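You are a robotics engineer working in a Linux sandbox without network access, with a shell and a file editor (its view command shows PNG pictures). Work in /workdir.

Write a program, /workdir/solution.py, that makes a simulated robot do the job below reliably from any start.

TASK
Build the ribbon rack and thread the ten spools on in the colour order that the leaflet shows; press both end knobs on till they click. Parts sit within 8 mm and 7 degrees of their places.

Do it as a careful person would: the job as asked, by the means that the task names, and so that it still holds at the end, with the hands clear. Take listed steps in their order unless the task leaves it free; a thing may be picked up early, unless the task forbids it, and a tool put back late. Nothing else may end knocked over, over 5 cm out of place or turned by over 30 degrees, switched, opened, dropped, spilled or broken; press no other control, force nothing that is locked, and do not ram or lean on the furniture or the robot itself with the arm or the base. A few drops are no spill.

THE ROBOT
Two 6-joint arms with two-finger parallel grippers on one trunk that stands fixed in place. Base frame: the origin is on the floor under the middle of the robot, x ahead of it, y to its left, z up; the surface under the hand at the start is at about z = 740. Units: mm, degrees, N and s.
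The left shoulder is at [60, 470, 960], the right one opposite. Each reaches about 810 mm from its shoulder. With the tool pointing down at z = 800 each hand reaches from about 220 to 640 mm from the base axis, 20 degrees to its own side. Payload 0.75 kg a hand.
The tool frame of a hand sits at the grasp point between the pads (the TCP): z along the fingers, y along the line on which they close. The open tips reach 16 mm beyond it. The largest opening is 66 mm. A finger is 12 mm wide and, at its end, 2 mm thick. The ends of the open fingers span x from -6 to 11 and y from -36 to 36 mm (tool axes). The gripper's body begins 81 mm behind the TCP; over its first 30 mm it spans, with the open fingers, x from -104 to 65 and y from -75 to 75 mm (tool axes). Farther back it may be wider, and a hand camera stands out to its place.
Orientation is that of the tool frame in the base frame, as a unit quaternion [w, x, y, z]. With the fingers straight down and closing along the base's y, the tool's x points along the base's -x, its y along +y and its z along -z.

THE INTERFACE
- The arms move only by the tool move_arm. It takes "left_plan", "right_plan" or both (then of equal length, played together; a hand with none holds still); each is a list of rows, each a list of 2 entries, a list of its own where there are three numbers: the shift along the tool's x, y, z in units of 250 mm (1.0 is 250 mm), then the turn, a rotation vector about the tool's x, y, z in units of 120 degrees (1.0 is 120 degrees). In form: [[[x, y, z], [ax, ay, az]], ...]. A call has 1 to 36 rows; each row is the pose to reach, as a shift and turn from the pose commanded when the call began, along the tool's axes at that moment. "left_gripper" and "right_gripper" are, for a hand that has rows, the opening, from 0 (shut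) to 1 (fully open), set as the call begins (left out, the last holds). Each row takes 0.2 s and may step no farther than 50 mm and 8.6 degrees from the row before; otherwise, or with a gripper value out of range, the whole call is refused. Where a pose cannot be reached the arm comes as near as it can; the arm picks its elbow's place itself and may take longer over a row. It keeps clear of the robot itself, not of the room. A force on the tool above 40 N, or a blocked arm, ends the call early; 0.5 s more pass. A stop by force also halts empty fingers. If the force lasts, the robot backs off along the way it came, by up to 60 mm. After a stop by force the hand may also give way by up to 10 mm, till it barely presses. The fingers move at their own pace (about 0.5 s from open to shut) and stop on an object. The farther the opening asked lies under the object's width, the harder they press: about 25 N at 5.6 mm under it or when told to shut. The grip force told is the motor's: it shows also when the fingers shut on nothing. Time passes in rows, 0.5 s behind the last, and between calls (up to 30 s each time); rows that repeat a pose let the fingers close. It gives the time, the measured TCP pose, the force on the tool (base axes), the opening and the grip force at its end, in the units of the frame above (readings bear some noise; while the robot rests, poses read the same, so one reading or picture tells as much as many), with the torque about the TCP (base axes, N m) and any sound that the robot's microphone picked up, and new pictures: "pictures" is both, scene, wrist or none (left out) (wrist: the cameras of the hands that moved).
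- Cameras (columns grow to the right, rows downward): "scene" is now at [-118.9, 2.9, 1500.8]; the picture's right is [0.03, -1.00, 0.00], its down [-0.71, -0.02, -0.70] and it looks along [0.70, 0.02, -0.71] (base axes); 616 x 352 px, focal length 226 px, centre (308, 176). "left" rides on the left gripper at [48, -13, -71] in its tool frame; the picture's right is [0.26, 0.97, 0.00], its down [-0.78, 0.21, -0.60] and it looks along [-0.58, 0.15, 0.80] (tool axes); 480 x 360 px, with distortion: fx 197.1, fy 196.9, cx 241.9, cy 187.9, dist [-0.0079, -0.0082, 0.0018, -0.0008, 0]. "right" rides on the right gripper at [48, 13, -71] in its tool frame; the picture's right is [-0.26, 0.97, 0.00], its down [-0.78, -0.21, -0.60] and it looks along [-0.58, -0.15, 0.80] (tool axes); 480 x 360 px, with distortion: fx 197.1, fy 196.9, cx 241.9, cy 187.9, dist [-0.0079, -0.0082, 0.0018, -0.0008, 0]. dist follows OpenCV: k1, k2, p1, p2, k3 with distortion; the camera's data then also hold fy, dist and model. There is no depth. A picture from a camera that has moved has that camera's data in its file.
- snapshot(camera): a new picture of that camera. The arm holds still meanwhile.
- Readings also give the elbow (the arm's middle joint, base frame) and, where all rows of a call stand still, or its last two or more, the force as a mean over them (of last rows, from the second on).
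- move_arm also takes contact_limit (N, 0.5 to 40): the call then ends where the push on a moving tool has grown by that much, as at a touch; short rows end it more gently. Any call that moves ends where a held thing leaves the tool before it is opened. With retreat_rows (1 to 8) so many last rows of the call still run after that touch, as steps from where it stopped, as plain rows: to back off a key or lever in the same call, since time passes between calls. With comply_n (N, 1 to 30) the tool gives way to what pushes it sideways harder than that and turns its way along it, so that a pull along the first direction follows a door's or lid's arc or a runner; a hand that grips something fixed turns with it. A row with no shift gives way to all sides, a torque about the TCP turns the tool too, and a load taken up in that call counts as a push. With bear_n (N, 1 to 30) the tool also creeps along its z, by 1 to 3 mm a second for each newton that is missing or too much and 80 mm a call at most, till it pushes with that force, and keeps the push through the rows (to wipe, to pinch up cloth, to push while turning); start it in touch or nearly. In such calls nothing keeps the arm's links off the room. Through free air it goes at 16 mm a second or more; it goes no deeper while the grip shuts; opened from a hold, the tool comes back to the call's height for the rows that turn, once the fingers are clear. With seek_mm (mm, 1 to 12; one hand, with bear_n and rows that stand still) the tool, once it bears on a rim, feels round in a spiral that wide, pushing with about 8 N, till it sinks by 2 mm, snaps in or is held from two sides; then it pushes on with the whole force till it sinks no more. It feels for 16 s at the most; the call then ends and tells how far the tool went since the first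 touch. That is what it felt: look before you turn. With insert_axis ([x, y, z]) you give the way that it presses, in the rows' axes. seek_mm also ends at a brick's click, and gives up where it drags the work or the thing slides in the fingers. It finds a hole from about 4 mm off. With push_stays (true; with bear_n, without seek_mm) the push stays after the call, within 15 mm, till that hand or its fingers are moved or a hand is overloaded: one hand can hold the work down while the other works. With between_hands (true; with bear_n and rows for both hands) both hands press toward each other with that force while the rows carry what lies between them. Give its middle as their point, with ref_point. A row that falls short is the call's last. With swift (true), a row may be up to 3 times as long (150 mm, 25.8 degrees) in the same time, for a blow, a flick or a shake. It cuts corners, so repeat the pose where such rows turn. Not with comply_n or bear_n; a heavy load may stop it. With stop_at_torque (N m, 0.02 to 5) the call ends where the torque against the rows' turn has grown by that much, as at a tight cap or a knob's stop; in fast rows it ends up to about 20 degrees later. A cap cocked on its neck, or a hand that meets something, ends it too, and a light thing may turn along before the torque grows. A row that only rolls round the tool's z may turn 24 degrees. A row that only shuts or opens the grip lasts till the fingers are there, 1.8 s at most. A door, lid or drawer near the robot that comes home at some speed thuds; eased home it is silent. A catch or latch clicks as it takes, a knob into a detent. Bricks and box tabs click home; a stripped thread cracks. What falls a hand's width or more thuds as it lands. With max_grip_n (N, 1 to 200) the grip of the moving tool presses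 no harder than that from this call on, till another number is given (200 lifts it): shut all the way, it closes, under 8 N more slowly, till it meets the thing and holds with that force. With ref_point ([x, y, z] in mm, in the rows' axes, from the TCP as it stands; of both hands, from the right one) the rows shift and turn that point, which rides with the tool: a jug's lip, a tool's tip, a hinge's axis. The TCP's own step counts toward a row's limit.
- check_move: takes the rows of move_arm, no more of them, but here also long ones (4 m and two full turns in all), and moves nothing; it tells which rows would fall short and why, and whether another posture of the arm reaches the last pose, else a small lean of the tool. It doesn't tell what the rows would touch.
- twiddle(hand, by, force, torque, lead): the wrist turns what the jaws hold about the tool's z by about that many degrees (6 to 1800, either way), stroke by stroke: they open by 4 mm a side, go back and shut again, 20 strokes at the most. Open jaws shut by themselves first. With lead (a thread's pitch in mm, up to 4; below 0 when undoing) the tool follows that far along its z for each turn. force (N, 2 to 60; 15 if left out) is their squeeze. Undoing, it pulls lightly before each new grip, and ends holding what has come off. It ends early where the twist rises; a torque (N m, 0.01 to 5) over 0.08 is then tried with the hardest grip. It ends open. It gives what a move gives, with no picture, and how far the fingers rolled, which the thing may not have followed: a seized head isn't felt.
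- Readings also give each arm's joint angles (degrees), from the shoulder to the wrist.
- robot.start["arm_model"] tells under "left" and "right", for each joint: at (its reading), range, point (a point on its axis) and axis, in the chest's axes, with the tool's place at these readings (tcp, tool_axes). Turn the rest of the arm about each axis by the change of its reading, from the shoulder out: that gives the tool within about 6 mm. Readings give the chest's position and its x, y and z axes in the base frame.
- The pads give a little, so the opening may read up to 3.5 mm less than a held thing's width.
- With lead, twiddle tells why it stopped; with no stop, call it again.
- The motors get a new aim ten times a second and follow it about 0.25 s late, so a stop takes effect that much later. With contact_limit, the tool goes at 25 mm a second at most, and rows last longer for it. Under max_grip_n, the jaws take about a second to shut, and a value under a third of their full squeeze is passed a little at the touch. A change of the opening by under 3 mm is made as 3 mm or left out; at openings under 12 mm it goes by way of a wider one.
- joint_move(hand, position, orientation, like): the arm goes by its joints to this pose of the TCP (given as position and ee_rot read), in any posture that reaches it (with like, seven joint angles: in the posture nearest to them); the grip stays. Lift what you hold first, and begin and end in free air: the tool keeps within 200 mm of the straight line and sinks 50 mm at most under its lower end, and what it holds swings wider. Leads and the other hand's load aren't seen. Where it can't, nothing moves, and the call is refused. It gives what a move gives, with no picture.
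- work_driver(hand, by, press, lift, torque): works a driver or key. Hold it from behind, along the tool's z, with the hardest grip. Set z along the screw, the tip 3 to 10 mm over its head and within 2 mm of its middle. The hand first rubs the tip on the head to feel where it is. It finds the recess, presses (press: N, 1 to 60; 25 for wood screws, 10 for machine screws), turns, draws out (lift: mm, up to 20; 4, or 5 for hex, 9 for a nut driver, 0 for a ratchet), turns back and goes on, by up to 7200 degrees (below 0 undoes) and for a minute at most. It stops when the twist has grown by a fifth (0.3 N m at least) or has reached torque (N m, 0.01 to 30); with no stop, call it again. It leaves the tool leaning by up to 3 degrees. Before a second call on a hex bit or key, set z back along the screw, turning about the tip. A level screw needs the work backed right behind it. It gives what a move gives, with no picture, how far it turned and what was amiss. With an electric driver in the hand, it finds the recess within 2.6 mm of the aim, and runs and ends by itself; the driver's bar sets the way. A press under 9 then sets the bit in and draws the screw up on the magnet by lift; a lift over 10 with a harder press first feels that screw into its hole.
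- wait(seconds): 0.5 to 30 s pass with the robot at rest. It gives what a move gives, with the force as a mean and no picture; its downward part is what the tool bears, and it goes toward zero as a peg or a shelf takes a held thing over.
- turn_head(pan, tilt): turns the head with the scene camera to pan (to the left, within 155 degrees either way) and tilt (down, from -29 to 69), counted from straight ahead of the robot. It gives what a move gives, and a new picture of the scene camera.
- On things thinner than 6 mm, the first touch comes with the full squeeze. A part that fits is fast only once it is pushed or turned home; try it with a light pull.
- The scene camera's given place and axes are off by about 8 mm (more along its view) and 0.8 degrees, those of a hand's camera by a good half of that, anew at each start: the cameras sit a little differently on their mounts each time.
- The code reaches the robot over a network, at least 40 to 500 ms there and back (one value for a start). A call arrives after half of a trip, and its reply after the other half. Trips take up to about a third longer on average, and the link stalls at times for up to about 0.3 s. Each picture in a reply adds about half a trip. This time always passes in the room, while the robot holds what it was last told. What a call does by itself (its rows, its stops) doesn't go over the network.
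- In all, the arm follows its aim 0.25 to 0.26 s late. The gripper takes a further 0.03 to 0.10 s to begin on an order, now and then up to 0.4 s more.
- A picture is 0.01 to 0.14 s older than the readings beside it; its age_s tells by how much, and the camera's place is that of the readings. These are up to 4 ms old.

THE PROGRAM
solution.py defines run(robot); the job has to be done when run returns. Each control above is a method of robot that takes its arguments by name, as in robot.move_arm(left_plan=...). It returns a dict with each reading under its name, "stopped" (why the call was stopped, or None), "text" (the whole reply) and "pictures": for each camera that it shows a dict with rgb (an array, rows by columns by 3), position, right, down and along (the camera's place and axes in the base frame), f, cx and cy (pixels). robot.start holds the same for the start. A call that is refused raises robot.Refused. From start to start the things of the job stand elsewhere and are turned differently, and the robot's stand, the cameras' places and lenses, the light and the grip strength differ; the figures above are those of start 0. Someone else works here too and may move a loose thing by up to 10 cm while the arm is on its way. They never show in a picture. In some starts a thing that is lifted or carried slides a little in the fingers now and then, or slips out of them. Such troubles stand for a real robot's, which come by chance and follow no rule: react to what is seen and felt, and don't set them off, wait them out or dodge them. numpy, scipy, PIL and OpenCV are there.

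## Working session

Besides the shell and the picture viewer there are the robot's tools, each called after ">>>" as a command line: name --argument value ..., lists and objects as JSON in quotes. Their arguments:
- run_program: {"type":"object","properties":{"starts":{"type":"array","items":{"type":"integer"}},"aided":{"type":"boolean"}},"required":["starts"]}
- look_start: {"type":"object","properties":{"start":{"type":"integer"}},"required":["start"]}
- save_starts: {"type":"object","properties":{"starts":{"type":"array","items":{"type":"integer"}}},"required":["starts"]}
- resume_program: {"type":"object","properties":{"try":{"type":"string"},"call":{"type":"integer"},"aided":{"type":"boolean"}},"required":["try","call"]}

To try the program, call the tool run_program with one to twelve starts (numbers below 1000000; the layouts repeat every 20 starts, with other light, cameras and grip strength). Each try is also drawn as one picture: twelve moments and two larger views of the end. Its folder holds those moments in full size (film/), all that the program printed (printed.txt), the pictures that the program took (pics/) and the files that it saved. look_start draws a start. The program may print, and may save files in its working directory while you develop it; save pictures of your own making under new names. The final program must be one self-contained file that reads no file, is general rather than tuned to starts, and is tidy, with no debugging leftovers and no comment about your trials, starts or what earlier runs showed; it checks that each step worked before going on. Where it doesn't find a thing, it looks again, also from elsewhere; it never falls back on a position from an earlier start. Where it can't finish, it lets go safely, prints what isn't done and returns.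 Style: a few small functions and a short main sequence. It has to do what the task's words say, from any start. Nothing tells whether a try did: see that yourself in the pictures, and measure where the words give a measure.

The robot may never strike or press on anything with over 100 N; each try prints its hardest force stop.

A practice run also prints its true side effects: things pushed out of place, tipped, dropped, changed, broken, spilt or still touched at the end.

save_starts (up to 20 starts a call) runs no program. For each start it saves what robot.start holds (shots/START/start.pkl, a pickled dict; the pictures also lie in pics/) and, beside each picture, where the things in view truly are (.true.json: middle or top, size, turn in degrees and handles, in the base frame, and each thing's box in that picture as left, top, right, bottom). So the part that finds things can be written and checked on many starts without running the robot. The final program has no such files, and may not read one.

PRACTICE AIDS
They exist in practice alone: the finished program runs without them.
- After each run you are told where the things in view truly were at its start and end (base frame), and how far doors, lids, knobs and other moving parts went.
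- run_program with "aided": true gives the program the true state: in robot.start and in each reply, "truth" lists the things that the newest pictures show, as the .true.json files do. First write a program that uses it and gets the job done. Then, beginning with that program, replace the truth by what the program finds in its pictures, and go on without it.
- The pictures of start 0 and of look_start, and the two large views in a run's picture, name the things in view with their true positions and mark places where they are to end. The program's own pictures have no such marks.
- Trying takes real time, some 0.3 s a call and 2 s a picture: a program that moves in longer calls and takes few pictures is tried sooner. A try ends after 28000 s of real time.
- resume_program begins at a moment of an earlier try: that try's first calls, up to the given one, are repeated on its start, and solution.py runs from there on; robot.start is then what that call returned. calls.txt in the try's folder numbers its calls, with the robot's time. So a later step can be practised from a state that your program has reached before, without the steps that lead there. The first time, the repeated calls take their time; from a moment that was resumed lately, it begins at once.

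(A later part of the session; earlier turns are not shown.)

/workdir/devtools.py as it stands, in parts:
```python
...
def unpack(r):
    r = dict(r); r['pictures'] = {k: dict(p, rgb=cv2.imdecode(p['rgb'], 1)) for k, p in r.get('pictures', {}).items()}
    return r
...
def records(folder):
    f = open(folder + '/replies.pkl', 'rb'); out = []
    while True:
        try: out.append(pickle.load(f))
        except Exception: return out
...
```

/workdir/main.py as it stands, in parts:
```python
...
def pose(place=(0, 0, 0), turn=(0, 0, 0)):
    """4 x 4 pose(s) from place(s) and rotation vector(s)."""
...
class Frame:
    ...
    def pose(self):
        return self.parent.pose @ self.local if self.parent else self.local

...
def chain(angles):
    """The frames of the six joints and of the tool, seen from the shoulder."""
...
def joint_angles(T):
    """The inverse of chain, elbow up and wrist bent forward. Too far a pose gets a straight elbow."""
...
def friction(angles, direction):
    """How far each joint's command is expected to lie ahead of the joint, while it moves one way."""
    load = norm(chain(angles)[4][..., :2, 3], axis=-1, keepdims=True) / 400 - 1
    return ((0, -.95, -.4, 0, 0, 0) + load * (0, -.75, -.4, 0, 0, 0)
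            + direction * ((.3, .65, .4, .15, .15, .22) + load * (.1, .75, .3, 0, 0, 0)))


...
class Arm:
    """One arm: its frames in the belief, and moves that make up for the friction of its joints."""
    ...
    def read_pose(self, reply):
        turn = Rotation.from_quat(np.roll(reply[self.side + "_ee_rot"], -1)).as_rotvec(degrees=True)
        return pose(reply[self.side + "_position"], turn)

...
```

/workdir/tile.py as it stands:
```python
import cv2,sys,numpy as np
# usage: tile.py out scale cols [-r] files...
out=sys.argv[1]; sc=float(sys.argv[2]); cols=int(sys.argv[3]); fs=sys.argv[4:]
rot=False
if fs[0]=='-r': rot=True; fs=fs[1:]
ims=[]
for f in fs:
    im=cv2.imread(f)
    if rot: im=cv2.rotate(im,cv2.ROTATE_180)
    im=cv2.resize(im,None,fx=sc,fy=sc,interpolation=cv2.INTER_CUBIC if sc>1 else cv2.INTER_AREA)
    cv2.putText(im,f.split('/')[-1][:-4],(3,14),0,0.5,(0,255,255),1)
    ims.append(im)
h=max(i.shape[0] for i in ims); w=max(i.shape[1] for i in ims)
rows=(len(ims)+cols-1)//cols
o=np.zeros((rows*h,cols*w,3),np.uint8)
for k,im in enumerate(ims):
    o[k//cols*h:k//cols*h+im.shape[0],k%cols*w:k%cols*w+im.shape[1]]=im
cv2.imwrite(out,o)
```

```bash
cd /workdir && cat > t65.py <<'EOF'
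"""Joint-level lags of a run: t65.py RUN first last side"""
from devtools import *
import main as m
from main import *
import types
def series(run):
    R = records(f'/workdir/runs/{run}'); start = unpack(R[0][2]); out = {'left': [], 'right': []}
    for side in out:
        origin = pose(np.array(start['chest position']) + start['arm_model'][side]['point'][1])
        ang = lambda r: joint_angles(inv(origin) @ Arm.read_pose(types.SimpleNamespace(side=side), r))
        cmd = ang(start)
        for k, (name, kw, r) in enumerate(R[1:], 1):
            a = ang(r)
            if name == 'joint_move' and kw['hand'] == side: cmd = joint_angles(inv(origin) @ pose(kw['position'], Rotation.from_quat(np.roll(kw['orientation'], -1)).as_rotvec(degrees=True)))
            if name == 'move_arm' and side + '_plan' in kw:
                row = kw[side + '_plan'][-1]; cmd = joint_angles(chain(cmd)[-1] @ pose(np.array(row[0]) * 250, np.array(row[1]) * 120))
                if r['stopped'] or 'out of reach' in r['text']: cmd = a
                out[side].append((k, cmd, a, len(kw[side + '_plan']), np.array(r[side + '_contact_force'])))
    return out
if __name__ == '__main__':
    S = series(sys.argv[1])[sys.argv[4]]
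    for p, (k, cmd, a, n, F) in zip(S, S[1:]):
        if int(sys.argv[2]) <= k <= int(sys.argv[3]):
            print(k, n, 'moved', (a - p[2]).round(2), 'lag', (cmd - a).round(2), 'res', (cmd - a - friction(a, np.sign(a - p[2]))).round(2))
EOF
python t65.py 047_start2006 591 606 left; python t65.py 047_start2006 655 672 left; python t65.py 047_start2014 527 535 right
```

```text
591 5 moved [-0.04 -7.49 -0.42 -3.15  7.59  4.18] lag [-0.15 -0.3  -0.2   0.01  0.07  0.43] res [ 0.13  1.03  0.48  0.16 -0.08  0.21]
592 30 moved [-33.43  48.98 -92.91   2.96  41.64 -22.13] lag [-0.25 -1.14  2.81 -0.65 -1.17 -0.43] res [ 0.1  -0.84  3.95 -0.8  -1.32 -0.21]
593 3 moved [ 0.82 -2.69  5.81 -0.24 -2.34 -0.31] lag [ 0.2  -2.87  2.84 -0.53 -1.69 -0.64] res [-0.15 -0.56  2.89 -0.38 -1.54 -0.42]
594 1 moved [ 0.   -2.05  3.77  0.12 -1.96 -0.5 ] lag [ 0.2  -2.54  2.17 -0.66 -1.24 -0.46] res [-0.15 -0.25  2.21 -0.81 -1.09 -0.24]
595 1 moved [ 0.19 -0.85  1.57  0.07 -0.74 -0.06] lag [ 0.35 -2.66  2.24 -0.79 -1.3  -0.4 ] res [ 0.01 -0.38  2.29 -0.94 -1.15 -0.18]
596 1 moved [ 0.34 -1.06  1.7  -0.07 -0.72 -0.04] lag [ 0.24 -2.77  2.57 -0.8  -1.59 -0.36] res [-0.1  -0.5   2.61 -0.65 -1.44 -0.14]
597 1 moved [ 0.1  -1.38  2.37 -0.2  -1.53 -0.51] lag [ 0.32 -2.49  2.13 -0.63 -1.06 -0.1 ] res [-0.02 -0.24  2.18 -0.48 -0.91  0.12]
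598 2 moved [-0.   -0.85  1.5  -0.01 -0.96 -0.19] lag [ 0.55 -2.45  2.22 -0.63 -0.88  0.08] res [ 0.9  -0.2   2.26 -0.48 -0.73  0.3 ]
599 2 moved [ 0.01 -1.1   1.8  -0.14 -0.99  0.08] lag [ 0.77 -2.13  1.93 -0.49 -0.66  0.  ] res [ 0.43  0.11  1.98 -0.34 -0.51 -0.22]
600 2 moved [ 0.44 -0.14  0.39 -0.17  0.23 -0.02] lag [ 0.32 -2.06  1.46 -0.32 -0.73  0.02] res [-0.02  0.17  1.5  -0.17 -0.88  0.24]
601 1 moved [ 0.01 -0.01  0.    0.    0.    0.02] lag [ 0.31 -2.05  1.45 -0.32 -0.73  0.01] res [-0.03  0.18  1.5  -0.47 -0.88 -0.21]
602 3 moved [ 0.73 -2.1   3.69 -0.44 -2.3   0.01] lag [ 0.35 -2.24  1.78 -0.36 -0.89 -0.  ] res [ 0.01 -0.04  1.82 -0.21 -0.74 -0.22]
603 2 moved [-0.19  2.26 -3.35  0.23  1.89 -0.03] lag [-0.48 -0.56  0.92 -0.59 -0.62  0.03] res [-0.14 -0.26  2.01 -0.74 -0.77  0.25]
604 4 moved [-0.03  1.99  0.26  0.04 -1.25 -0.29] lag [-0.45 -0.71  1.94 -0.64 -1.09 -0.43] res [-0.11 -0.41  1.98 -0.79 -0.94 -0.21]
605 7 moved [-0.04 -2.02 -1.41 -0.06  1.86 -0.22] lag [-0.41 -2.27  1.11 -0.58 -0.77 -0.2 ] res [-0.07 -0.03  2.2  -0.43 -0.92  0.02]
606 6 moved [ -1.4    5.95 -10.43  -0.21   5.32   1.4 ] lag [-0.45 -1.03  1.88 -0.74 -1.24 -0.2 ] res [-0.1  -0.73  3.   -0.59 -1.39 -0.42]
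658 1 moved [-0.07 -0.19 -0.07 -0.03 -0.19  0.13] lag [-0.53 -1.38  0.11 -0.83 -0.6  -0.02] res [-0.23  0.32  0.95 -0.68 -0.45 -0.24]
659 25 moved [ 27.06  38.69 -68.63 -42.61  42.78 -45.77] lag [ 0.17 -0.95  1.6  -0.9  -0.69 -0.54] res [-0.18 -0.65  2.73 -0.75 -0.84 -0.32]
660 2 moved [ 0.26 -2.65  4.69 -0.18 -2.91 -0.24] lag [ 0.15 -2.43  1.94 -0.72 -0.88 -0.62] res [-0.19 -0.13  1.99 -0.57 -0.73 -0.4 ]
661 3 moved [ 0.24 -1.67  3.3   0.52 -1.32 -0.3 ] lag [ 0.19 -2.61  2.35 -0.55 -1.25 -0.5 ] res [-0.15 -0.31  2.4  -0.7  -1.1  -0.28]
662 2 moved [ 0.15 -0.77  1.53 -0.1  -0.67 -0.07] lag [ 0.19 -2.65  2.45 -0.98 -1.32 -0.76] res [-0.15 -0.37  2.49 -0.83 -1.17 -0.54]
663 2 moved [ 0.16 -1.3   2.71 -0.19 -1.12 -0.54] lag [ 0.26 -2.4   1.85 -0.79 -1.2  -0.43] res [-0.09 -0.13  1.89 -0.64 -1.05 -0.21]
664 2 moved [ 0.38 -0.82  1.7   0.29 -0.88 -0.22] lag [ 0.12 -2.43  2.12 -0.36 -1.21 -0.21] res [-0.23 -0.17  2.17 -0.51 -1.06  0.01]
665 2 moved [ 0.   -1.03  1.96 -0.02 -1.07  0.06] lag [ 0.34 -2.25  1.81 -0.34 -0.95 -0.27] res [-0.01  0.    1.86 -0.19 -0.8  -0.49]
666 2 moved [ 0.08 -0.49  1.    0.06 -0.64 -0.02] lag [ 0.48 -2.56  2.39 -0.41 -1.1  -0.25] res [ 0.14 -0.32  2.43 -0.56 -0.95 -0.03]
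667 2 moved [ 0.31 -0.89  1.61 -0.   -0.31 -0.08] lag [ 0.25 -2.02  1.22 -0.41 -0.9  -0.18] res [-0.1   0.21  1.26 -0.26 -0.75  0.04]
668 1 moved [ 0.03 -0.02  0.    0.    0.01  0.03] lag [ 0.22 -2.    1.22 -0.41 -0.91 -0.21] res [-0.12  0.23  1.26 -0.56 -1.06 -0.43]
669 2 moved [ 0.18 -0.95  2.    0.14 -1.28 -0.2 ] lag [ 0.36 -2.24  1.68 -0.55 -0.98 -0.01] res [ 0.01 -0.02  1.72 -0.7  -0.83  0.21]
670 1 moved [-0.17  1.48 -3.09 -0.31  1.87 -0.01] lag [-0.67 -0.58  0.78 -0.75 -0.68  0.  ] res [-0.33 -0.28  1.88 -0.6  -0.83  0.22]
671 4 moved [-0.16  0.93 -0.48  0.16 -0.55 -0.42] lag [-0.5  -0.65  2.57 -0.91 -1.88 -0.53] res [-0.16 -0.35  3.67 -1.06 -1.73 -0.31]
672 3 moved [ 0.21 -0.85  0.44 -0.42  1.33  0.76] lag [ 0.17 -2.44  1.57 -0.49 -1.05  0.08] res [-0.18 -0.2   1.61 -0.34 -1.2  -0.14]
527 36 moved [ -58.53   20.08  -20.82  149.13   -8.35 -135.75] lag [-0.13 -1.08  0.26  0.62 -0.05 -0.48] res [ 0.21 -0.78  1.32  0.47  0.1  -0.26]
528 3 moved [ 0.01  3.85 -0.02  0.45 -0.14 -0.25] lag [-0.14 -0.92  0.29  0.17  0.09 -0.23] res [-0.48 -0.62  1.35  0.02  0.24 -0.01]
529 2 moved [ 1.12  0.54 -0.27 -0.12 -0.28  0.57] lag [ 0.05 -0.95 -0.59  0.3  -0.06  0.61] res [-0.29 -0.65  0.46  0.45  0.09  0.39]
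530 1 moved [ 0.21 -0.04 -1.27 -1.43 -0.57  2.15] lag [ 0.2  -2.1   0.06  0.78  0.11 -0.77] res [-0.14  0.06  1.12  0.93  0.26 -0.99]
531 1 moved [ 0.27  0.77 -0.12  0.69  0.1  -0.58] lag [ 0.2  -1.15  0.35  0.54  0.01 -0.48] res [-0.14 -0.85  1.41  0.39 -0.14 -0.26]
532 1 moved [ 0.28  0.05  0.04 -0.2  -0.34  0.62] lag [ 0.24 -2.32 -0.85  0.74 -0.04 -0.05] res [-0.09 -2.02 -0.81  0.89  0.11 -0.27]
533 2 moved [ 0.15  0.3  -1.57 -0.39 -0.14  1.08] lag [ 0.44 -1.09  0.    0.91 -0.18 -0.62] res [ 0.11 -0.79  1.07  1.06 -0.03 -0.84]
534 2 moved [ 0.06  0.2  -0.38 -0.32 -0.46  0.44] lag [ 0.71 -0.99 -0.3   0.99  0.02 -0.49] res [ 0.37 -0.69  0.77  1.14  0.17 -0.71]
535 2 moved [ 0.04 -0.02 -0.13 -0.31  0.23 -0.06] lag [ 0.82 -0.98 -0.42  0.52 -0.2  -0.02] res [ 0.48  1.19  0.65  0.67 -0.35  0.2 ]
```

```bash
cd /workdir && cat > t66.py <<'EOF'
from t65 import *
for run in sys.argv[1:]:
    R = records(f'/workdir/runs/{run}'); SS = series(run)
    for side, S in SS.items():
        stops = [k for k, (n, kw, r) in enumerate(R) if k and n == 'move_arm' and side + '_plan' in kw and (r['stopped'] or 'out of reach' in r['text'])]
        print(run, side, 'stops', stops)
        edges = sorted(set([0] + stops + list(range(0, len(R), 100)) + [len(R)]))
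        for a, b in zip(edges, edges[1:]):
            rows = []
            for p, (k, cmd, ang, n, F) in zip(S, S[1:]):
                if a < k < b and (abs(ang - p[2])[:3] > .3).all():
                    rows.append(np.r_[(chain(cmd - friction(ang, np.sign(ang - p[2])))[-1] - chain(ang)[-1])[:3, 3], cmd - ang - friction(ang, np.sign(ang - p[2]))])
            if len(rows) > 3: print('   ', a, b, len(rows), 'median', np.median(rows, 0).round(2), 'sd', (1.5 * np.median(abs(rows - np.median(rows, 0)), 0)).round(2))
EOF
python t66.py 047_start2006 047_start2014 047_start2005 047_start2009
```

```text
047_start2006 left stops [518, 519, 520, 521, 558, 559, 560, 561]
    0 100 20 median [ 0.58  0.    0.68  0.05  0.   -0.06 -0.04  0.08  0.04] sd [0.78 0.54 1.15 0.1  0.34 0.33 0.2  0.2  0.23]
    100 200 29 median [ 0.03 -1.17  1.48 -0.03 -0.2   0.05 -0.34  0.04  0.02] sd [0.46 0.92 0.87 0.1  0.17 0.19 0.23 0.25 0.18]
    200 300 40 median [ 0.29 -0.83  3.19 -0.04 -0.25 -0.09 -0.13  0.05  0.02] sd [0.69 0.88 0.75 0.06 0.19 0.34 0.17 0.3  0.16]
    300 400 40 median [ 0.27 -0.82  2.72 -0.02 -0.2  -0.07 -0.12  0.06  0.04] sd [1.11 0.81 0.95 0.06 0.15 0.39 0.2  0.24 0.16]
    400 500 43 median [ 0.61 -0.52  2.13 -0.02 -0.1  -0.18  0.05  0.18 -0.05] sd [0.57 0.82 1.01 0.14 0.16 0.28 0.35 0.23 0.19]
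    500 518 4 median [ 1.62 -0.92  3.17 -0.   -0.03 -0.43 -0.13  0.28 -0.12] sd [0.27 0.52 0.64 0.11 0.14 0.07 0.42 0.14 0.09]
    521 558 5 median [-0.14  0.54 -8.73  0.03  1.    0.04  0.1   0.18 -0.06] sd [3.14 1.18 3.05 0.11 0.39 0.56 0.36 0.12 0.2 ]
    561 600 10 median [-5.25  1.77 -9.01  0.03  0.84  0.6   0.04 -0.38  0.17] sd [1.1  1.85 2.1  0.14 0.45 0.74 0.23 0.57 0.4 ]
    600 700 29 median [-4.57  0.76 -8.56 -0.06  0.26  1.13 -0.49 -0.62  0.11] sd [1.51 1.03 1.07 0.11 0.6  0.61 0.42 0.66 0.34]
    700 800 13 median [-4.99  0.65 -8.47  0.05  0.84  0.53  0.38  0.1   0.17] sd [1.52 0.56 1.31 0.21 0.16 0.49 0.22 0.14 0.33]
    800 900 12 median [-4.53  0.47 -8.17 -0.01  0.81  0.54  0.15  0.05  0.18] sd [1.15 0.62 2.16 0.14 0.3  0.61 0.43 0.3  0.33]
    900 951 4 median [-6.46  0.89 -6.76 -0.26  0.31  0.99 -0.45  0.7   0.17] sd [0.58 0.76 0.36 0.14 0.11 0.13 0.56 0.26 0.07]
047_start2006 right stops [518, 519, 520, 521, 558, 559, 560, 561, 880]
    0 100 6 median [ 0.53 -0.19  1.58 -0.02 -0.04 -0.09 -0.02 -0.02  0.12] sd [0.39 0.87 1.49 0.05 0.17 0.2  0.28 0.13 0.1 ]
    100 200 11 median [ 1.16  1.09  3.49 -0.02 -0.09 -0.21  0.12 -0.1   0.06] sd [0.83 0.8  0.75 0.09 0.14 0.36 0.18 0.32 0.43]
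    200 300 9 median [ 0.98  1.16  2.28 -0.02 -0.14 -0.22  0.23 -0.06 -0.01] sd [0.26 0.87 1.92 0.07 0.14 0.17 0.19 0.24 0.24]
    300 400 6 median [ 0.49  1.76  4.99  0.03  0.15 -0.64  0.19  0.28  0.03] sd [0.72 0.74 0.68 0.05 0.12 0.88 0.3  0.41 0.23]
    521 558 5 median [ -3.2   -2.92 -17.25  -0.03   0.93   0.67  -0.31   0.26   0.43] sd [0.79 0.71 2.24 0.13 0.06 0.08 0.54 0.12 0.69]
    600 700 9 median [ -0.7    2.22 -10.89   0.4    1.24   0.16  -0.01   0.03   0.53] sd [2.71 0.73 5.85 0.3  0.2  0.06 0.89 0.15 0.73]
    700 800 21 median [ -3.8   -1.06 -13.92   0.22   1.11   0.22   0.43  -0.06   0.03] sd [0.87 0.93 1.36 0.14 0.12 0.31 0.54 0.16 0.45]
    800 880 14 median [ -4.51  -0.72 -13.72   0.26   0.98   0.53   0.58  -0.28  -0.08] sd [1.07 1.3  1.43 0.13 0.17 0.45 0.44 0.23 0.59]
    900 951 12 median [ 5.4  -7.21 -1.93 -0.75 -0.09  0.3  -0.31  0.24  0.08] sd [1.23 1.52 1.8  0.19 0.11 0.42 0.88 0.47 0.47]
047_start2014 left stops []
    0 100 30 median [ 0.9  -0.43  3.02 -0.06 -0.18 -0.    0.08 -0.11 -0.08] sd [0.71 1.32 1.74 0.1  0.15 0.47 0.18 0.31 0.28]
    100 200 40 median [-0.1  -1.47  2.06 -0.14 -0.15 -0.01 -0.14  0.06 -0.08] sd [1.25 1.46 0.67 0.16 0.21 0.35 0.31 0.32 0.37]
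    400 500 15 median [ 0.54 -0.14  2.68  0.05 -0.14 -0.1  -0.02  0.14 -0.08] sd [1.17 1.17 0.69 0.19 0.25 0.35 0.18 0.14 0.39]
    500 600 16 median [ 0.82  0.1   1.8   0.07 -0.06 -0.1  -0.1   0.01  0.  ] sd [0.76 0.85 2.15 0.1  0.27 0.41 0.22 0.37 0.26]
    600 700 34 median [ 0.84 -0.06  2.27  0.05 -0.15 -0.02 -0.19  0.06  0.05] sd [1.13 1.23 1.46 0.18 0.29 0.43 0.26 0.31 0.38]
047_start2014 right stops []
    0 100 6 median [ 0.25  0.23  2.14 -0.01 -0.1   0.05  0.02 -0.19  0.09] sd [0.29 1.54 2.6  0.1  0.18 0.25 0.25 0.11 0.3 ]
    100 200 9 median [ 1.02  0.41  3.7  -0.02 -0.31 -0.01  0.04 -0.22  0.15] sd [0.23 0.37 1.17 0.05 0.08 0.18 0.3  0.17 0.35]
    200 300 53 median [ 1.19  0.7   4.22 -0.   -0.29  0.02 -0.04 -0.19  0.16] sd [0.82 0.94 2.25 0.09 0.25 0.36 0.2  0.35 0.3 ]
    300 400 48 median [ 0.92  0.54  3.89 -0.   -0.33  0.05  0.05 -0.13  0.13] sd [0.93 1.1  1.48 0.11 0.22 0.39 0.27 0.23 0.32]
    400 500 28 median [ 1.06  0.41  3.67 -0.02 -0.18 -0.02  0.04 -0.13  0.03] sd [1.1  0.79 2.04 0.06 0.2  0.37 0.41 0.27 0.5 ]
    500 600 15 median [ 0.84  0.76  3.08  0.02  0.01 -0.29 -0.02  0.05  0.04] sd [1.25 0.92 1.21 0.11 0.25 0.39 0.33 0.21 0.46]
    600 700 8 median [ 0.4   0.33  2.65 -0.05 -0.33  0.32  0.35 -0.09 -0.19] sd [2.02 0.9  0.46 0.21 0.35 0.42 0.38 0.3  0.68]
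047_start2005 left stops [616, 617]
    0 100 28 median [ 0.49 -0.59  1.61 -0.02 -0.17 -0.06 -0.09  0.03 -0.06] sd [0.5  1.03 0.42 0.18 0.19 0.21 0.21 0.26 0.25]
    100 200 11 median [ 0.7  -0.02  0.75 -0.01 -0.08 -0.03  0.02 -0.08  0.06] sd [1.37 0.91 1.3  0.13 0.22 0.2  0.29 0.25 0.23]
    200 300 25 median [ 0.4  -1.06  1.07 -0.09 -0.07 -0.11 -0.1  -0.03  0.04] sd [0.46 1.18 0.69 0.12 0.19 0.13 0.3  0.29 0.28]
    300 400 35 median [ 0.41 -1.88  2.79 -0.09 -0.11 -0.24 -0.09  0.03  0.  ] sd [0.61 0.85 1.04 0.14 0.09 0.16 0.22 0.21 0.29]
    400 500 48 median [ 0.82 -1.52  2.24 -0.07  0.01 -0.38 -0.09  0.11 -0.02] sd [1.03 1.02 1.02 0.15 0.11 0.24 0.25 0.15 0.2 ]
    500 600 34 median [ 0.84 -0.84  2.06 -0.   -0.12 -0.07 -0.05  0.    0.14] sd [0.74 1.37 1.49 0.19 0.15 0.29 0.41 0.18 0.28]
    600 616 5 median [ 1.58  0.54  2.35  0.16 -0.04 -0.11 -0.27  0.1  -0.04] sd [0.84 0.56 1.15 0.04 0.1  0.2  0.19 0.03 0.05]
    617 700 19 median [-3.97  0.09 -8.41 -0.13  1.02  0.24  0.13  0.12 -0.16] sd [1.13 1.36 0.97 0.19 0.17 0.41 0.27 0.18 0.18]
    700 725 10 median [-3.64 -0.61 -9.1  -0.21  1.05  0.26  0.37 -0.13 -0.07] sd [1.35 0.87 0.62 0.16 0.17 0.3  0.13 0.2  0.32]
047_start2005 right stops [616, 617]
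    0 100 4 median [ 0.66  0.51  2.37 -0.05 -0.1  -0.04 -0.01 -0.12 -0.13] sd [0.8  1.17 0.64 0.15 0.15 0.02 0.11 0.15 0.35]
    100 200 6 median [ 1.34  0.02  0.64 -0.14  0.01 -0.11  0.11 -0.07 -0.21] sd [0.66 0.61 1.23 0.06 0.35 0.21 0.13 0.1  0.17]
    200 300 18 median [ 1.38  0.85  5.21 -0.02 -0.31 -0.13  0.   -0.09  0.07] sd [0.58 0.65 1.17 0.08 0.16 0.29 0.34 0.26 0.32]
    300 400 14 median [ 1.14  1.32  4.85 -0.05 -0.21 -0.24  0.17 -0.01  0.04] sd [0.51 0.63 1.65 0.06 0.16 0.2  0.35 0.11 0.31]
    617 700 5 median [ -1.61  -2.17 -16.27   0.     1.2    0.38   0.5   -0.03  -0.18] sd [0.92 0.22 0.81 0.1  0.09 0.23 0.61 0.29 0.09]
047_start2009 left stops []
    0 100 26 median [ 0.85 -0.61  2.29 -0.06  0.01 -0.37  0.06  0.12 -0.05] sd [1.29 1.19 1.88 0.12 0.29 0.36 0.22 0.25 0.18]
    100 200 36 median [ 0.41 -1.65  2.66 -0.11 -0.17 -0.19 -0.15  0.07 -0.14] sd [0.74 1.01 0.8  0.12 0.23 0.28 0.22 0.21 0.28]
    200 300 20 median [ 1.13 -1.28  2.94 -0.02  0.   -0.49  0.04  0.12 -0.09] sd [0.86 0.76 1.35 0.07 0.18 0.37 0.26 0.3  0.22]
    400 500 10 median [ 0.48 -1.65  2.42 -0.13 -0.09 -0.12 -0.29  0.11 -0.28] sd [1.14 0.82 0.74 0.16 0.33 0.55 0.15 0.32 0.46]
    500 600 34 median [ 0.65 -0.91  2.34 -0.05  0.01 -0.34 -0.12  0.09 -0.02] sd [1.01 0.87 1.44 0.14 0.21 0.36 0.28 0.34 0.39]
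    600 700 28 median [ 0.44 -1.05  2.2  -0.   -0.08 -0.13 -0.3   0.09 -0.05] sd [0.94 1.15 1.24 0.14 0.22 0.39 0.25 0.21 0.45]
    700 730 15 median [ 0.13 -0.98  2.15 -0.05 -0.14 -0.01 -0.18  0.09 -0.09] sd [0.65 0.58 0.99 0.08 0.16 0.26 0.27 0.29 0.31]
047_start2009 right stops []
    0 100 6 median [ 0.74 -0.15  1.99 -0.05 -0.08  0.06 -0.04 -0.2   0.05] sd [0.36 0.78 1.75 0.07 0.3  0.21 0.2  0.2  0.29]
    200 300 30 median [ 0.65  0.79  3.93  0.01 -0.31  0.07  0.16 -0.06  0.03] sd [0.62 0.84 1.54 0.06 0.28 0.34 0.16 0.34 0.22]
    300 400 52 median [ 0.74  1.36  3.96  0.05 -0.18 -0.12 -0.03 -0.07  0.12] sd [0.83 1.06 1.37 0.09 0.24 0.36 0.36 0.27 0.41]
    400 500 41 median [ 0.61  1.04  3.69  0.04 -0.2  -0.2  -0.04  0.07  0.19] sd [1.16 0.81 1.43 0.11 0.24 0.36 0.41 0.3  0.5 ]
    500 600 10 median [ 0.06  0.88  3.75  0.08 -0.11 -0.14  0.37  0.15  0.02] sd [1.37 0.59 1.19 0.09 0.31 0.62 0.22 0.47 0.49]
    600 700 9 median [ 0.23  1.25  3.72  0.04 -0.25 -0.12  0.26 -0.06  0.01] sd [1.28 0.42 1.57 0.12 0.19 0.64 0.45 0.18 0.28]
```

```bash
cd /workdir && sed -i "s/or 'out of reach' in r\['text'\]: cmd = a$/or 'out of reach' in r['text']: cmd = a + friction(a, 0 * a) * float(os.environ.get('CENTRE', 0))/" t65.py && ls runs/03[567]*/replies.pkl; CENTRE=1 python t66.py 047_start2006 047_start2005 037_start1009 037_start1017 037_start1005 037_start1015 2>&1 | cut -c1-100 | grep -v '^    \(0\|100\|200\|300\) '; grep -h 'stopped\|out of reach' runs/047_start2006/log.txt | cut -c1-420 | sed -n '1p;9p'
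```

```text
047_start2006 left stops [518, 519, 520, 521, 558, 559, 560, 561]
    400 500 43 median [ 0.61 -0.52  2.13 -0.02 -0.1  -0.18  0.05  0.18 -0.05] sd [0.57 0.82 1.01 0.1
    500 518 4 median [ 1.62 -0.92  3.17 -0.   -0.03 -0.43 -0.13  0.28 -0.12] sd [0.27 0.52 0.64 0.11
    521 558 5 median [-0.22  0.65  1.54 -0.05 -0.18  0.06  0.27 -0.08 -0.13] sd [0.23 0.73 0.69 0.07
    561 600 10 median [ 0.38  1.25  1.03  0.02 -0.27  0.34  0.51 -0.51 -0.14] sd [1.41 1.65 1.83 0.1
    600 700 29 median [-1.49  0.5   1.24 -0.16 -0.46  0.92  0.37 -0.55 -0.04] sd [1.08 0.94 0.94 0.1
    700 800 13 median [-0.52  0.38  1.26  0.05 -0.35  0.23  0.11 -0.01  0.34] sd [1.15 0.54 0.95 0.1
    800 900 12 median [-1.27  0.36  1.7  -0.04 -0.41  0.31  0.13 -0.37  0.29] sd [2.06 0.51 1.07 0.1
    900 951 4 median [-3.65  0.65  2.05 -0.16 -0.48  0.71 -0.25  0.24  0.95] sd [0.49 0.91 0.04 0.14
047_start2006 right stops [518, 519, 520, 521, 558, 559, 560, 561, 880]
    521 558 5 median [-0.42 -0.1   3.33 -0.03 -0.46  0.27  0.08  0.22 -0.05] sd [0.46 0.93 0.86 0.1 
    600 700 9 median [-1.52  1.78 -1.5   0.19 -0.3   0.41  0.4  -0.49 -0.05] sd [0.77 1.03 5.59 0.3 
    700 800 21 median [-0.9   2.22  4.    0.17 -0.3   0.04  0.47 -0.16 -0.06] sd [1.   0.7  1.4  0.1
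    800 880 14 median [-0.87  2.36  3.83  0.21 -0.42  0.31  0.36 -0.44 -0.15] sd [0.72 0.85 1.32 0.1
    900 951 12 median [ 6.41 -4.28  9.79 -0.94 -0.99 -0.03  0.64  0.35 -0.36] sd [1.22 2.96 1.8  0.2
047_start2005 left stops [616, 617]
    400 500 48 median [ 0.82 -1.52  2.24 -0.07  0.01 -0.38 -0.09  0.11 -0.02] sd [1.03 1.02 1.02 0.1
    500 600 34 median [ 0.84 -0.84  2.06 -0.   -0.12 -0.07 -0.05  0.    0.14] sd [0.74 1.37 1.49 0.1
    600 616 5 median [ 1.58  0.54  2.35  0.16 -0.04 -0.11 -0.27  0.1  -0.04] sd [0.84 0.56 1.15 0.04
    617 700 19 median [ 0.5  -0.28  2.   -0.12 -0.14 -0.08  0.18  0.11 -0.13] sd [1.19 1.64 0.86 0.1
    700 725 10 median [ 0.24 -0.79  1.27 -0.26 -0.2  -0.07  0.12 -0.17 -0.06] sd [0.9  0.94 0.62 0.1
047_start2005 right stops [616, 617]
    617 700 5 median [ 1.06  0.38  2.89 -0.07 -0.19  0.14  0.72 -0.36 -0.51] sd [0.49 0.66 0.09 0.09
Traceback (most recent call last):
  File "/workdir/t66.py", line 3, in <module>
    R = records(f'/workdir/runs/{run}'); SS = series(run)
  File "/workdir/devtools.py", line 30, in records
    f = open(folder + '/replies.pkl', 'rb'); out = []
FileNotFoundError: [Errno 2] No such file or directory: '/workdir/runs/037_start1009/replies.pkl'
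  [518] move_arm {} stopped in row 6 (left hand): the arm was blocked; the commanded pose is now the measured one :: stopped in row 6 (left hand): the arm was blocked; the commanded pose is now the measured one
  [880] move_arm {'right_gripper': 1.0, 'pictures': 'wrist'} None :: right hand out of reach, approached as far as the arm can: row 6 (row 6: the arm would meet the robot's body; short by 7.0 mm and 2.0 degrees)ls: cannot access 'runs/03[567]*/replies.pkl': No such file or directory
```

```bash
cd /workdir && grep -H 'slipped\|left the tool' runs/*/printed.txt runs/*/log.txt | cut -c1-200 | head; echo; grep -H 'Trouble\|Not done\|built' runs/03[1-7]*/printed.txt runs/047*/printed.txt | cut -c1-140 | uniq -c; ls runs/047_start2006
```

```text
runs/035_start15/log.txt:  [412] move_arm {} stopped in row 4 (left hand): the held thing left the tool; the commanded pose is now the measured one :: stops so far: 1, the hardest at 40 N | stopped in

      1 runs/031_start0/printed.txt:Stopped, since no hand reaches there. Not done: near rod, red spool, blue spool, orange spool, purple spool, yel
      1 runs/031_start8/printed.txt:The rack is built.
      1 runs/033_start0/printed.txt:The rack is built.
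      1 runs/033_start1/printed.txt:The rack is built.
      1 runs/033_start17/printed.txt:Stopped, since the rod is not where it should be. Not done: far rod, near rod.
      1 runs/033_start19/printed.txt:The rack is built.
      1 runs/033_start5/printed.txt:The rack is built.
      1 runs/033_start9/printed.txt:Stopped, since the rod does not go in. Not done: near rod.
      1 runs/035_start0/printed.txt:The rack is built.
      1 runs/035_start15/printed.txt:Stopped, since no hand reaches there. Not done: tie bar, far knob, near knob.
      1 runs/035_start17/printed.txt:The rack is built.
      1 runs/035_start19/printed.txt:The rack is built.
      1 runs/035_start5/printed.txt:The rack is built.
      1 runs/035_start9/printed.txt:The rack is built.
      1 runs/036_start1009/printed.txt:Stopped, since the rod is nowhere to be seen. Not done: near knob.
      1 runs/036_start1015/printed.txt:Stopped, since the fingers missed the knob. Not done: far knob, near knob.
      1 runs/036_start1017/printed.txt:Stopped, since the rod is nowhere to be seen. Not done: near knob.
      1 runs/037_start1005/printed.txt:Trouble: the far knob did not click.
      1 runs/037_start1005/printed.txt:The rack is built.
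      1 runs/037_start1009/printed.txt:The rack is built.
      1 runs/037_start1015/printed.txt:The rack is built.
      2 runs/037_start1017/printed.txt:Trouble: the far knob did not click.
      1 runs/037_start1017/printed.txt:Trouble: the near knob missed the rod.
      1 runs/037_start1017/printed.txt:The rack is built.
      1 runs/047_start2005/printed.txt:Trouble: the near rod does not go in.
      1 runs/047_start2005/printed.txt:The rack is built.
      1 runs/047_start2006/printed.txt:Trouble: the far knob did not click.
      1 runs/047_start2006/printed.txt:Trouble: the near knob missed the rod.
      1 runs/047_start2006/printed.txt:Trouble: the near knob is not where it should be.
      4 runs/047_start2006/printed.txt:Trouble: the near knob missed the rod.
      1 runs/047_start2006/printed.txt:Trouble: the arm was stopped on its way.
      1 runs/047_start2006/printed.txt:Trouble: no hand reaches there.
      1 runs/047_start2006/printed.txt:Not done: near knob, last check.
      1 runs/047_start2009/printed.txt:Trouble: the fingers missed the far knob.
      1 runs/047_start2009/printed.txt:The rack is built.
      1 runs/047_start2014/printed.txt:The rack is built.
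calls.txt
ck
ck_step000.pkl
ck_step018.pkl
ck_step075.pkl
ck_step125.pkl
ck_step178.pkl
ck_step203.pkl
ck_step229.pkl
ck_step255.pkl
ck_step281.pkl
ck_step309.pkl
ck_step334.pkl
ck_step361.pkl
ck_step388.pkl
ck_step415.pkl
ck_step441.pkl
ck_step470.pkl
ck_step501.pkl
ck_step533.pkl
ck_step534.pkl
ck_step583.pkl
ck_step611.pkl
ck_step689.pkl
ck_step735.pkl
ck_step770.pkl
ck_step824.pkl
ck_step865.pkl
ck_step886.pkl
film
film.png
log.txt
ov
pics
printed.txt
replies.pkl
solution.py
```

```bash
cd /workdir && ls runs/037_start1005 | head -40 | tr '\n' ' '; for f in a_shapes b_belief c_vision d_arm e_parts f_bench; do diff src_045/$f.py src/$f.py; done | head -60; for r in 037_start1005 037_start1009 037_start1015 037_start1017 047_start2005 047_start2006 047_start2009 047_start2014; do echo "== $r"; awk '/^##### fit_rod/{p=1} /^##### fit_spool/{p=0} p' runs/$r/log.txt | grep 'held\|^#####\|witness\|feel\|shut_on\|grasp' | cut -c1-75 | awk '{ if ($1=="held") {gsub(/[\[\]]/," "); printf "(%s %s|%s) ", $2,$4,$7} else printf "\n   %s\n      ", $0}'; echo; done
```

```text
calls.txt ck ck_step018.pkl ck_step039.pkl ck_step089.pkl ck_step138.pkl ck_step284.pkl ck_step310.pkl ck_step335.pkl ck_step364.pkl ck_step392.pkl ck_step417.pkl lags.pkl log.txt ov printed.txt solution.py 6a7
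> import contextlib
192c193
< SPOOL_WIDTH, SPOOL_PLAY = 20, 3.3
---
> SPOOL_WIDTH, SPOOL_PLAY, KNOB_WIDTH = 20, 3.3, 24
9c9
< LOWEST, HIGHEST = np.array([(-100, -50, 22, -168, 12, -168), (100, 68.5, 150, 168, 115, 168)])
---
> LOWEST, HIGHEST = np.array([(-100, -50, 22, -168, 12, -168), (100, 69.5, 150, 168, 115, 168)])
56c56
<     sides = drum_grips(0, 24, (90, -90), (2, 4)) + drum_grips(-3, 24, (90, -90), (2, 4))
---
>     sides = [side for y in (0, -3) for side in drum_grips(y, KNOB_WIDTH, (90, -90), (2, 4))]
== 037_start1005

   ##### fit_rod far rod time 140.3
      
     [40-46] grasp ('left', 10.9)
      (41.9 4.4|-0.34) (41.8 4.6|-0.29) (41.8 4.7|-0.29) (41.8 4.6|-0.34) (41.7 6.1|1.26) 
   ##### fit_rod near rod time 227.3
      
     [90-94] grasp ('left', 8.6)
      (41.7 1.7|-1.09) (41.8 0.7|-1.38) (41.8 0.5|-1.43) (41.8 0.4|-1.55) (41.8 -0.2|-1.43) 
== 037_start1009

   ##### fit_rod far rod time 132.9
      
     [41-48] grasp ('left', 10.8)
      (42.3 9.2|-0.11) (42.6 9.2|-0.) (42.6 9.2|0.06) (42.6 9.3|0.11) (42.6 7.9|-0.8) 
   ##### fit_rod near rod time 214.7
      
     [95-100] grasp ('left', 9.9)
      (41.7 4.3|0.34) (41.7 4.6|0.52) (41.8 4.9|0.63) (41.8 5.|0.63) (41.6 2.5|-0.52) 
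== 037_start1015

   ##### fit_rod far rod time 133.9
      
     [41-45] grasp ('left', 10.9)
      (42.1 4.3|-0.17) (42. 4.4|-0.06) (42.1 4.8|-0.06) (42. 5.2|0.11) (41.9 5.|0.34) 
   ##### fit_rod near rod time 207.8
      
     [89-95] grasp ('left', 10.6)
      (41.3 4.9|0.06) (41.3 4.6|0.06) (41.4 4.3|-0.06) (41.4 4.1|-0.06) (41.1 5.|0.8) 
== 037_start1017

   ##### fit_rod far rod time 119.6
      
     [42-48] grasp ('left', 9.1)
      (42.9 3.5|-0.4) (42.8 3.7|-0.4) (42.8 3.6|-0.4) (42.9 3.6|-0.46) (42.7 4.6|0.74) 
   ##### fit_rod near rod time 201.7
      
     [98-102] grasp ('left', 10.5)
      (42.5 5.5|0.06) (42.4 5.6|0.34) (42.4 5.9|0.4) (42.4 6.|0.46) (42.4 5.8|0.63) 
== 047_start2005

   ##### fit_rod far rod time 160.6
      
     [52-58] shut_on ('left', 'far rod', 9.2, array([ 0.26,  0.  , -0.97]))
      (41.9 2.3|-0.86) (42. 2.2|-0.8) (42. 2.2|-0.63) (42. 2.1|-0.63) (42. 1.3|-1.2) 
   ##### fit_rod near rod time 250.9
      
     [103-108] shut_on ('left', 'near rod', 9.8, array([-0.,  0., -1.]))
      (42.1 3.9|0.34) (42.1 4.|1.03) (42.1 3.9|1.38) (42.1 3.9|1.55) 
   == feel
      
     [117-131] feel None
      (42.3 3.7|2.01) 
   == witness
      (42.3 4.2|2.92) (42.4 4.1|2.98) (42.5 4.1|3.15) 
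   == feel
      
     [140-154] feel None
      (42.4 4.2|3.44) 
   == witness
      (44.7 6.|5.56) (42.8 5.3|5.44) (42.7 5.3|5.5) 
   == feel
      
     [163-177] feel None
      (42.4 5.3|5.73) 
   == witness
      (42.7 5.7|7.39) (42.4 5.8|7.39) (42.7 6.|7.56) 
   ##### fit_rod near rod time 415.9
      (42.8 6.|7.62) (42.8 5.9|7.68) (42.8 5.9|7.79) 
   == feel
      
     [191-205] feel None
      (42.5 6.|8.08) 
   == witness
      (43.1 7.1|9.23) (42.4 6.2|8.71) (42.5 5.7|8.31) 
   == feel
      
     [214-226] feel [-3.17 -0.03  1.29]
      
   == feel
      
     [228-229] feel [ 0.   -0.02  0.94]
      (42.6 5.1|8.25) 
== 047_start2006

   ##### fit_rod far rod time 192.8
      
     [76-81] shut_on ('left', 'far rod', 10.2, array([ 0.26,  0.  , -0.97]))
      (41.9 3.1|-1.15) (41.8 3.2|-1.2) (41.9 3.1|-1.2) (41.9 3.|-1.26) 
   == feel
      
     [90-92] feel [-1.11  0.    0.37]
      (41.7 2.8|-1.6) 
   ##### fit_rod near rod time 271.7
      
     [126-130] shut_on ('left', 'near rod', 10.9, array([-0.,  0., -1.]))
      (41. 5.3|0.11) (41. 5.2|0.06) (40.9 5.3|0.06) (40.9 5.5|0.11) (41.1 4.4|-0.06) 
== 047_start2009

   ##### fit_rod far rod time 196.3
      
     [66-76] shut_on ('left', 'far rod', 9.0, array([ 0.26,  0.01, -0.97]))
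      (41. 3.1|-0.29) (41. 2.6|-0.29) (41. 2.4|-0.29) (41. 2.3|-0.29) 
   == feel
      
     [85-88] feel [-0.83  0.   -1.12]
      (41. 3.5|1.55) 
   ##### fit_rod near rod time 303.6
      
     [128-133] shut_on ('left', 'near rod', 8.7, array([-0.  ,  0.01, -1.  ]))
      (41.2 3.2|0.46) (41.2 3.2|1.03) (41.3 3.|1.49) (41.3 2.8|1.66) 
   == feel
      
     [142-156] feel None
      (41.5 2.2|1.72) 
   == witness
      (41. 3.3|3.27) (41.3 2.5|2.81) (41.5 2.1|2.64) 
   == feel
      
     [165-167] feel [-1.11  0.01  0.37]
      (41.6 1.3|2.58) 
== 047_start2014

   ##### fit_rod far rod time 136.8
      
     [39-48] shut_on ('left', 'far rod', 10.8, array([ 0.26, -0.01, -0.97]))
      (43.6 5.7|-0.74) (43.3 5.8|-1.03) (43.3 5.9|-1.2) (43.4 6.|-1.32) 
   == feel
      
     [57-71] feel None
      (43.5 6.1|-1.43) 
   == witness
      (45. 8.9|-0.) (43.5 7.5|-0.4) (43.5 7.4|-0.57) 
   == feel
      
     [81-84] feel [-0.83  0.01 -1.12]
      (43.7 7.9|-0.06) 
   ##### fit_rod near rod time 268.3
      
     [123-128] shut_on ('left', 'near rod', 10.8, array([ 0.,  0., -1.]))
      (42.4 5.9|0.23) (42.3 5.7|0.06) (42.4 5.6|-0.06) (42.4 5.4|-0.23) (42.3 5.5|-0.06) 
```

```bash
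cd /workdir && sed -n '200,300p' runs/047_start2005/log.txt | grep -v '^   \[\|BLOCKED' | cut -c1-170; ls runs/047_start2005/ov | sed -n '28,52p' | tr '\n' ' '
```

```text
  [103-108] shut_on ('left', 'near rod', 9.8, array([-0.,  0., -1.]))
[109] left camera 0.5s kit:169/0.73/0.89 near:71/0.70/0.80
    held [42.1  0.1  3.9] [57.3   0.34  0.34] base [-0.2 -0.   0. ] upr [0. 0.]
[110] left camera 0.7s kit:432/0.79/0.87 near:66/0.76/0.80
    held [42.1  0.1  4. ] [57.3   0.29  1.03] base [-0.1 -0.  -0. ] upr [0.  0.1]
  advance to 13: at 12.5 [ 0.8 -1.3] tilt [ 0.2 -0.  -0. ] F [-5.7  1.3  2.2] 
[111] left camera 0.6s kit:428/0.76/0.88 near:66/0.85/0.79
    held [42.1  0.1  3.9] [57.3   0.29  1.38] base [-0.1 -0.  -0. ] upr [0.1 0.1]
  advance to 8: at 9.3 [-0.8  0.4] tilt [ 0.1  0.2 -0. ] F [ 0.1  1.3 -5.8] 
[112] left camera 0.6s kit:424/0.84/0.89 near:64/0.81/0.79
    held [42.1  0.1  3.9] [57.3   0.29  1.55] base [-0.1 -0.1 -0. ] upr [0.1 0.1]
  advance to 5: at 5.1 [-1.3 -1.7] tilt [ 0.   0.2 -0.1] F [-7.9  2.2  0.4] 
  advance to 2: at 3.0 [-0.2  0.4] tilt [-0.   0.3  0.2] F [ 0.5  0.2 -6.2] 
  advance to -1: at -0.4 [1.5 0.7] tilt [-0.1 -0.3  0.3] F [-5.1  1.9  1.8] 
  advance to -4: at -0.6 [ 1.  -0.5] tilt [-0.1 -0.1  0.4] F [-7.1  2.   1.6] 
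== feel
  [117-131] feel None
  advance to 25: at 23.6 [0.2 1.5] tilt [-0.4  0.   0.1] F [ 9.8 -1.8 -4. ] 
[132] left camera 1.0s kit:429/0.80/0.87 near:69/0.70/0.81
    held [42.3  0.1  3.7] [57.24  0.23  2.01] base [-1.  -4.   0.7] upr [0.1 0.5]
== witness
[133] right camera 0.9s kit:407/0.82/0.89 near:84/0.67/0.76
    held [42.3 -0.   4.2] [57.24  0.11  2.92] base [-0.9 -1.2  0.1] upr [0.1 0.6]
  advance to 13: at 12.2 [-0.4 -1.2] tilt [-0.1  0.1  0.1] F [-8.2  2.   0.6] 
[135] left camera 0.5s kit:423/0.87/0.89 near:68/0.81/0.80
    held [42.4  0.   4.1] [57.24  0.06  2.98] base [-0.9 -1.2  0.1] upr [0.1 0.7]
  advance to 8: at 7.6 [-1.   0.2] tilt [-0.1  0.1 -0.2] F [-6.1  2.1  1.5] 
[136] left camera 1.0s kit:417/0.86/0.89 near:66/0.77/0.80
    held [42.5  0.   4.1] [57.24  0.06  3.15] base [-0.9 -1.2  0.1] upr [0.1 0.7]
  advance to 5: at 4.8 [ 0.6 -0.2] tilt [-0.2  0.   0.3] F [-8.2  1.9  1.3] 
  advance to 2: at 2.4 [0.7 0.2] tilt [-0.1  0.   0.3] F [-5.4  0.1 -0.2] 
  advance to -1: at 0.6 [1.  0.1] tilt [ 0.  -0.2 -0.1] F [-2.   1.9  1.5] 
== feel
070.jpg 084.jpg 085.jpg 102.jpg 103.jpg 104.jpg 109.jpg 110.jpg 111.jpg 112.jpg 132.jpg 133.jpg 135.jpg 136.jpg 155.jpg 156.jpg 158.jpg 159.jpg 178.jpg 179.jpg 183.jpg 184.jpg 185.jpg 186.jpg 187.jpg 
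```

```bash
cd /workdir && python tile.py view/a.png 0.8 2 runs/047_start2005/ov/{112,133,156,179}.jpg
```

```text
(no output)
```

View /workdir/view/a.png

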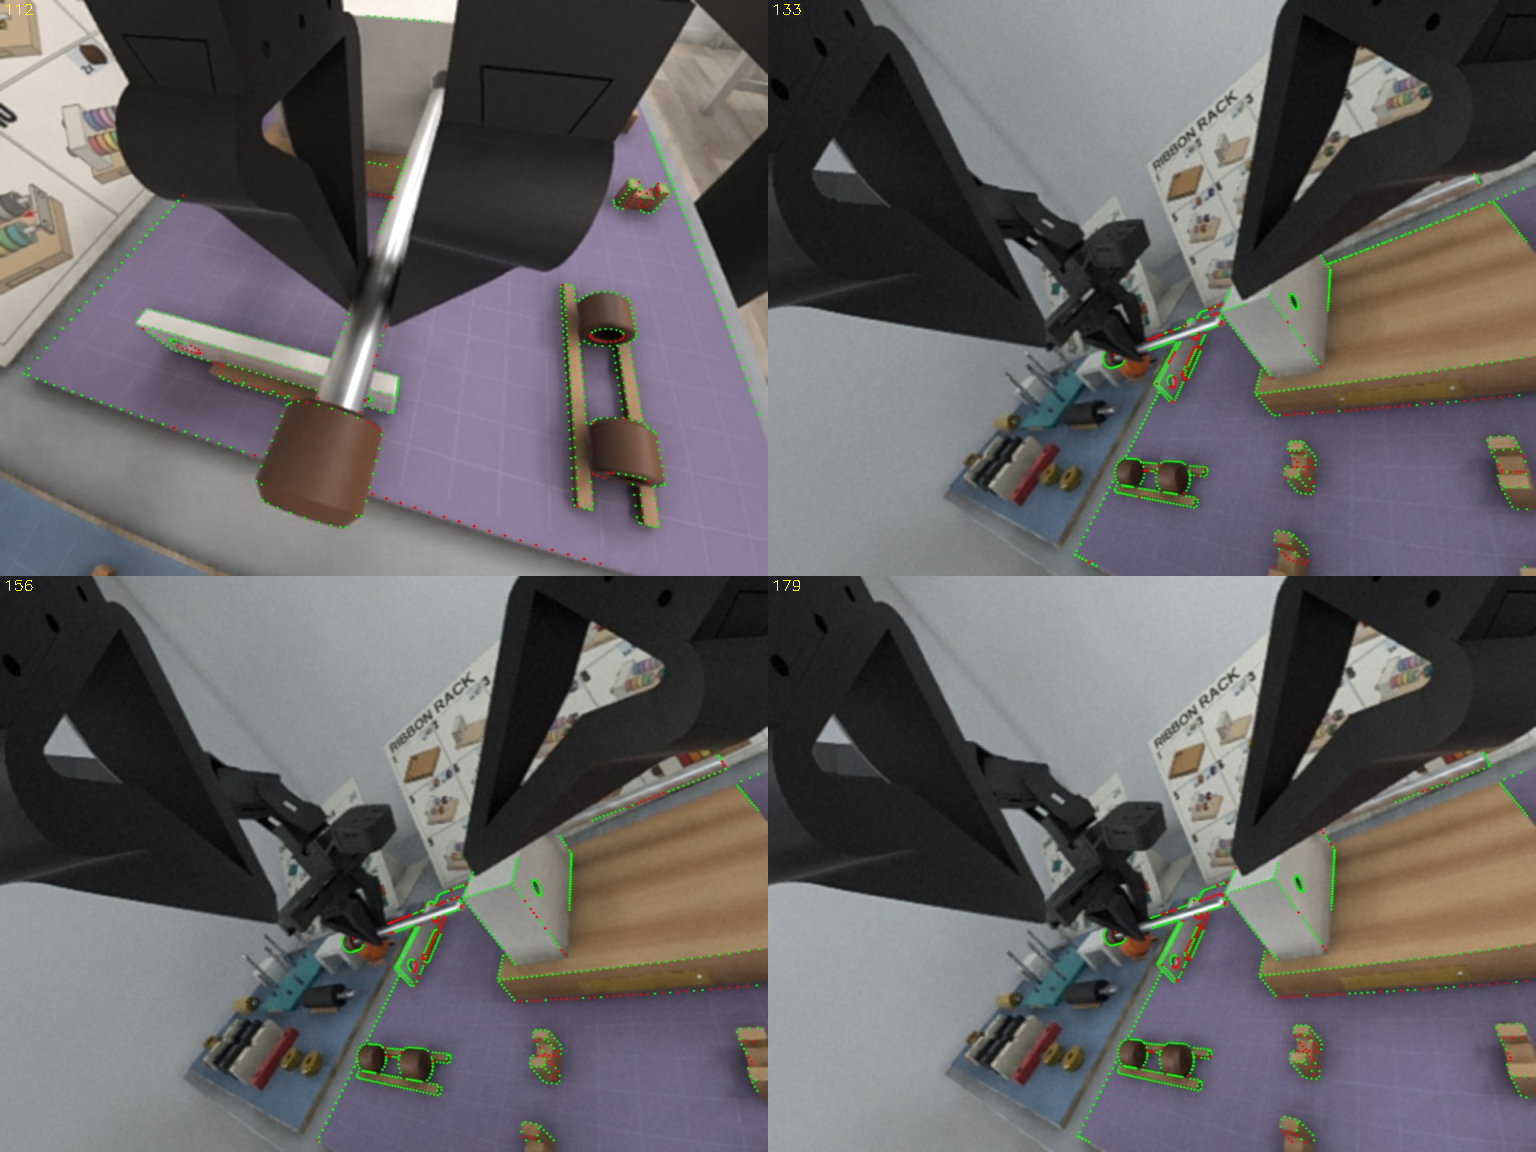

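```bash
cd /workdir && python crop.py view/a.png 330 0 400 420 0.95 4 runs/047_start2005/ov/{109,110}.jpg runs/047_start2009/ov/{134,135}.jpg runs/047_start2014/ov/{049,050}.jpg runs/047_start2006/ov/{082,131}.jpg; cat crop.py | head -20
```

```text
import cv2,sys,numpy as np
# crop.py out x0 y0 w h scale cols files
out=sys.argv[1]; x,y,w,h=map(int,sys.argv[2:6]); sc=float(sys.argv[6]); cols=int(sys.argv[7]); ims=[]
for f in sys.argv[8:]:
    im=cv2.imread(f)
    if im.shape[1]==480: im=cv2.resize(cv2.rotate(im,cv2.ROTATE_180),None,fx=2,fy=2,interpolation=cv2.INTER_CUBIC)
    im=cv2.resize(im[y:y+h,x:x+w],None,fx=sc,fy=sc,interpolation=cv2.INTER_CUBIC); cv2.putText(im,f.split('/')[-1][:-4],(3,14),0,0.5,(0,255,255),1); ims.append(im)
while len(ims)%cols: ims.append(ims[0]*0)
cv2.imwrite(out,np.vstack([np.hstack(ims[k:k+cols]) for k in range(0,len(ims),cols)]))
```

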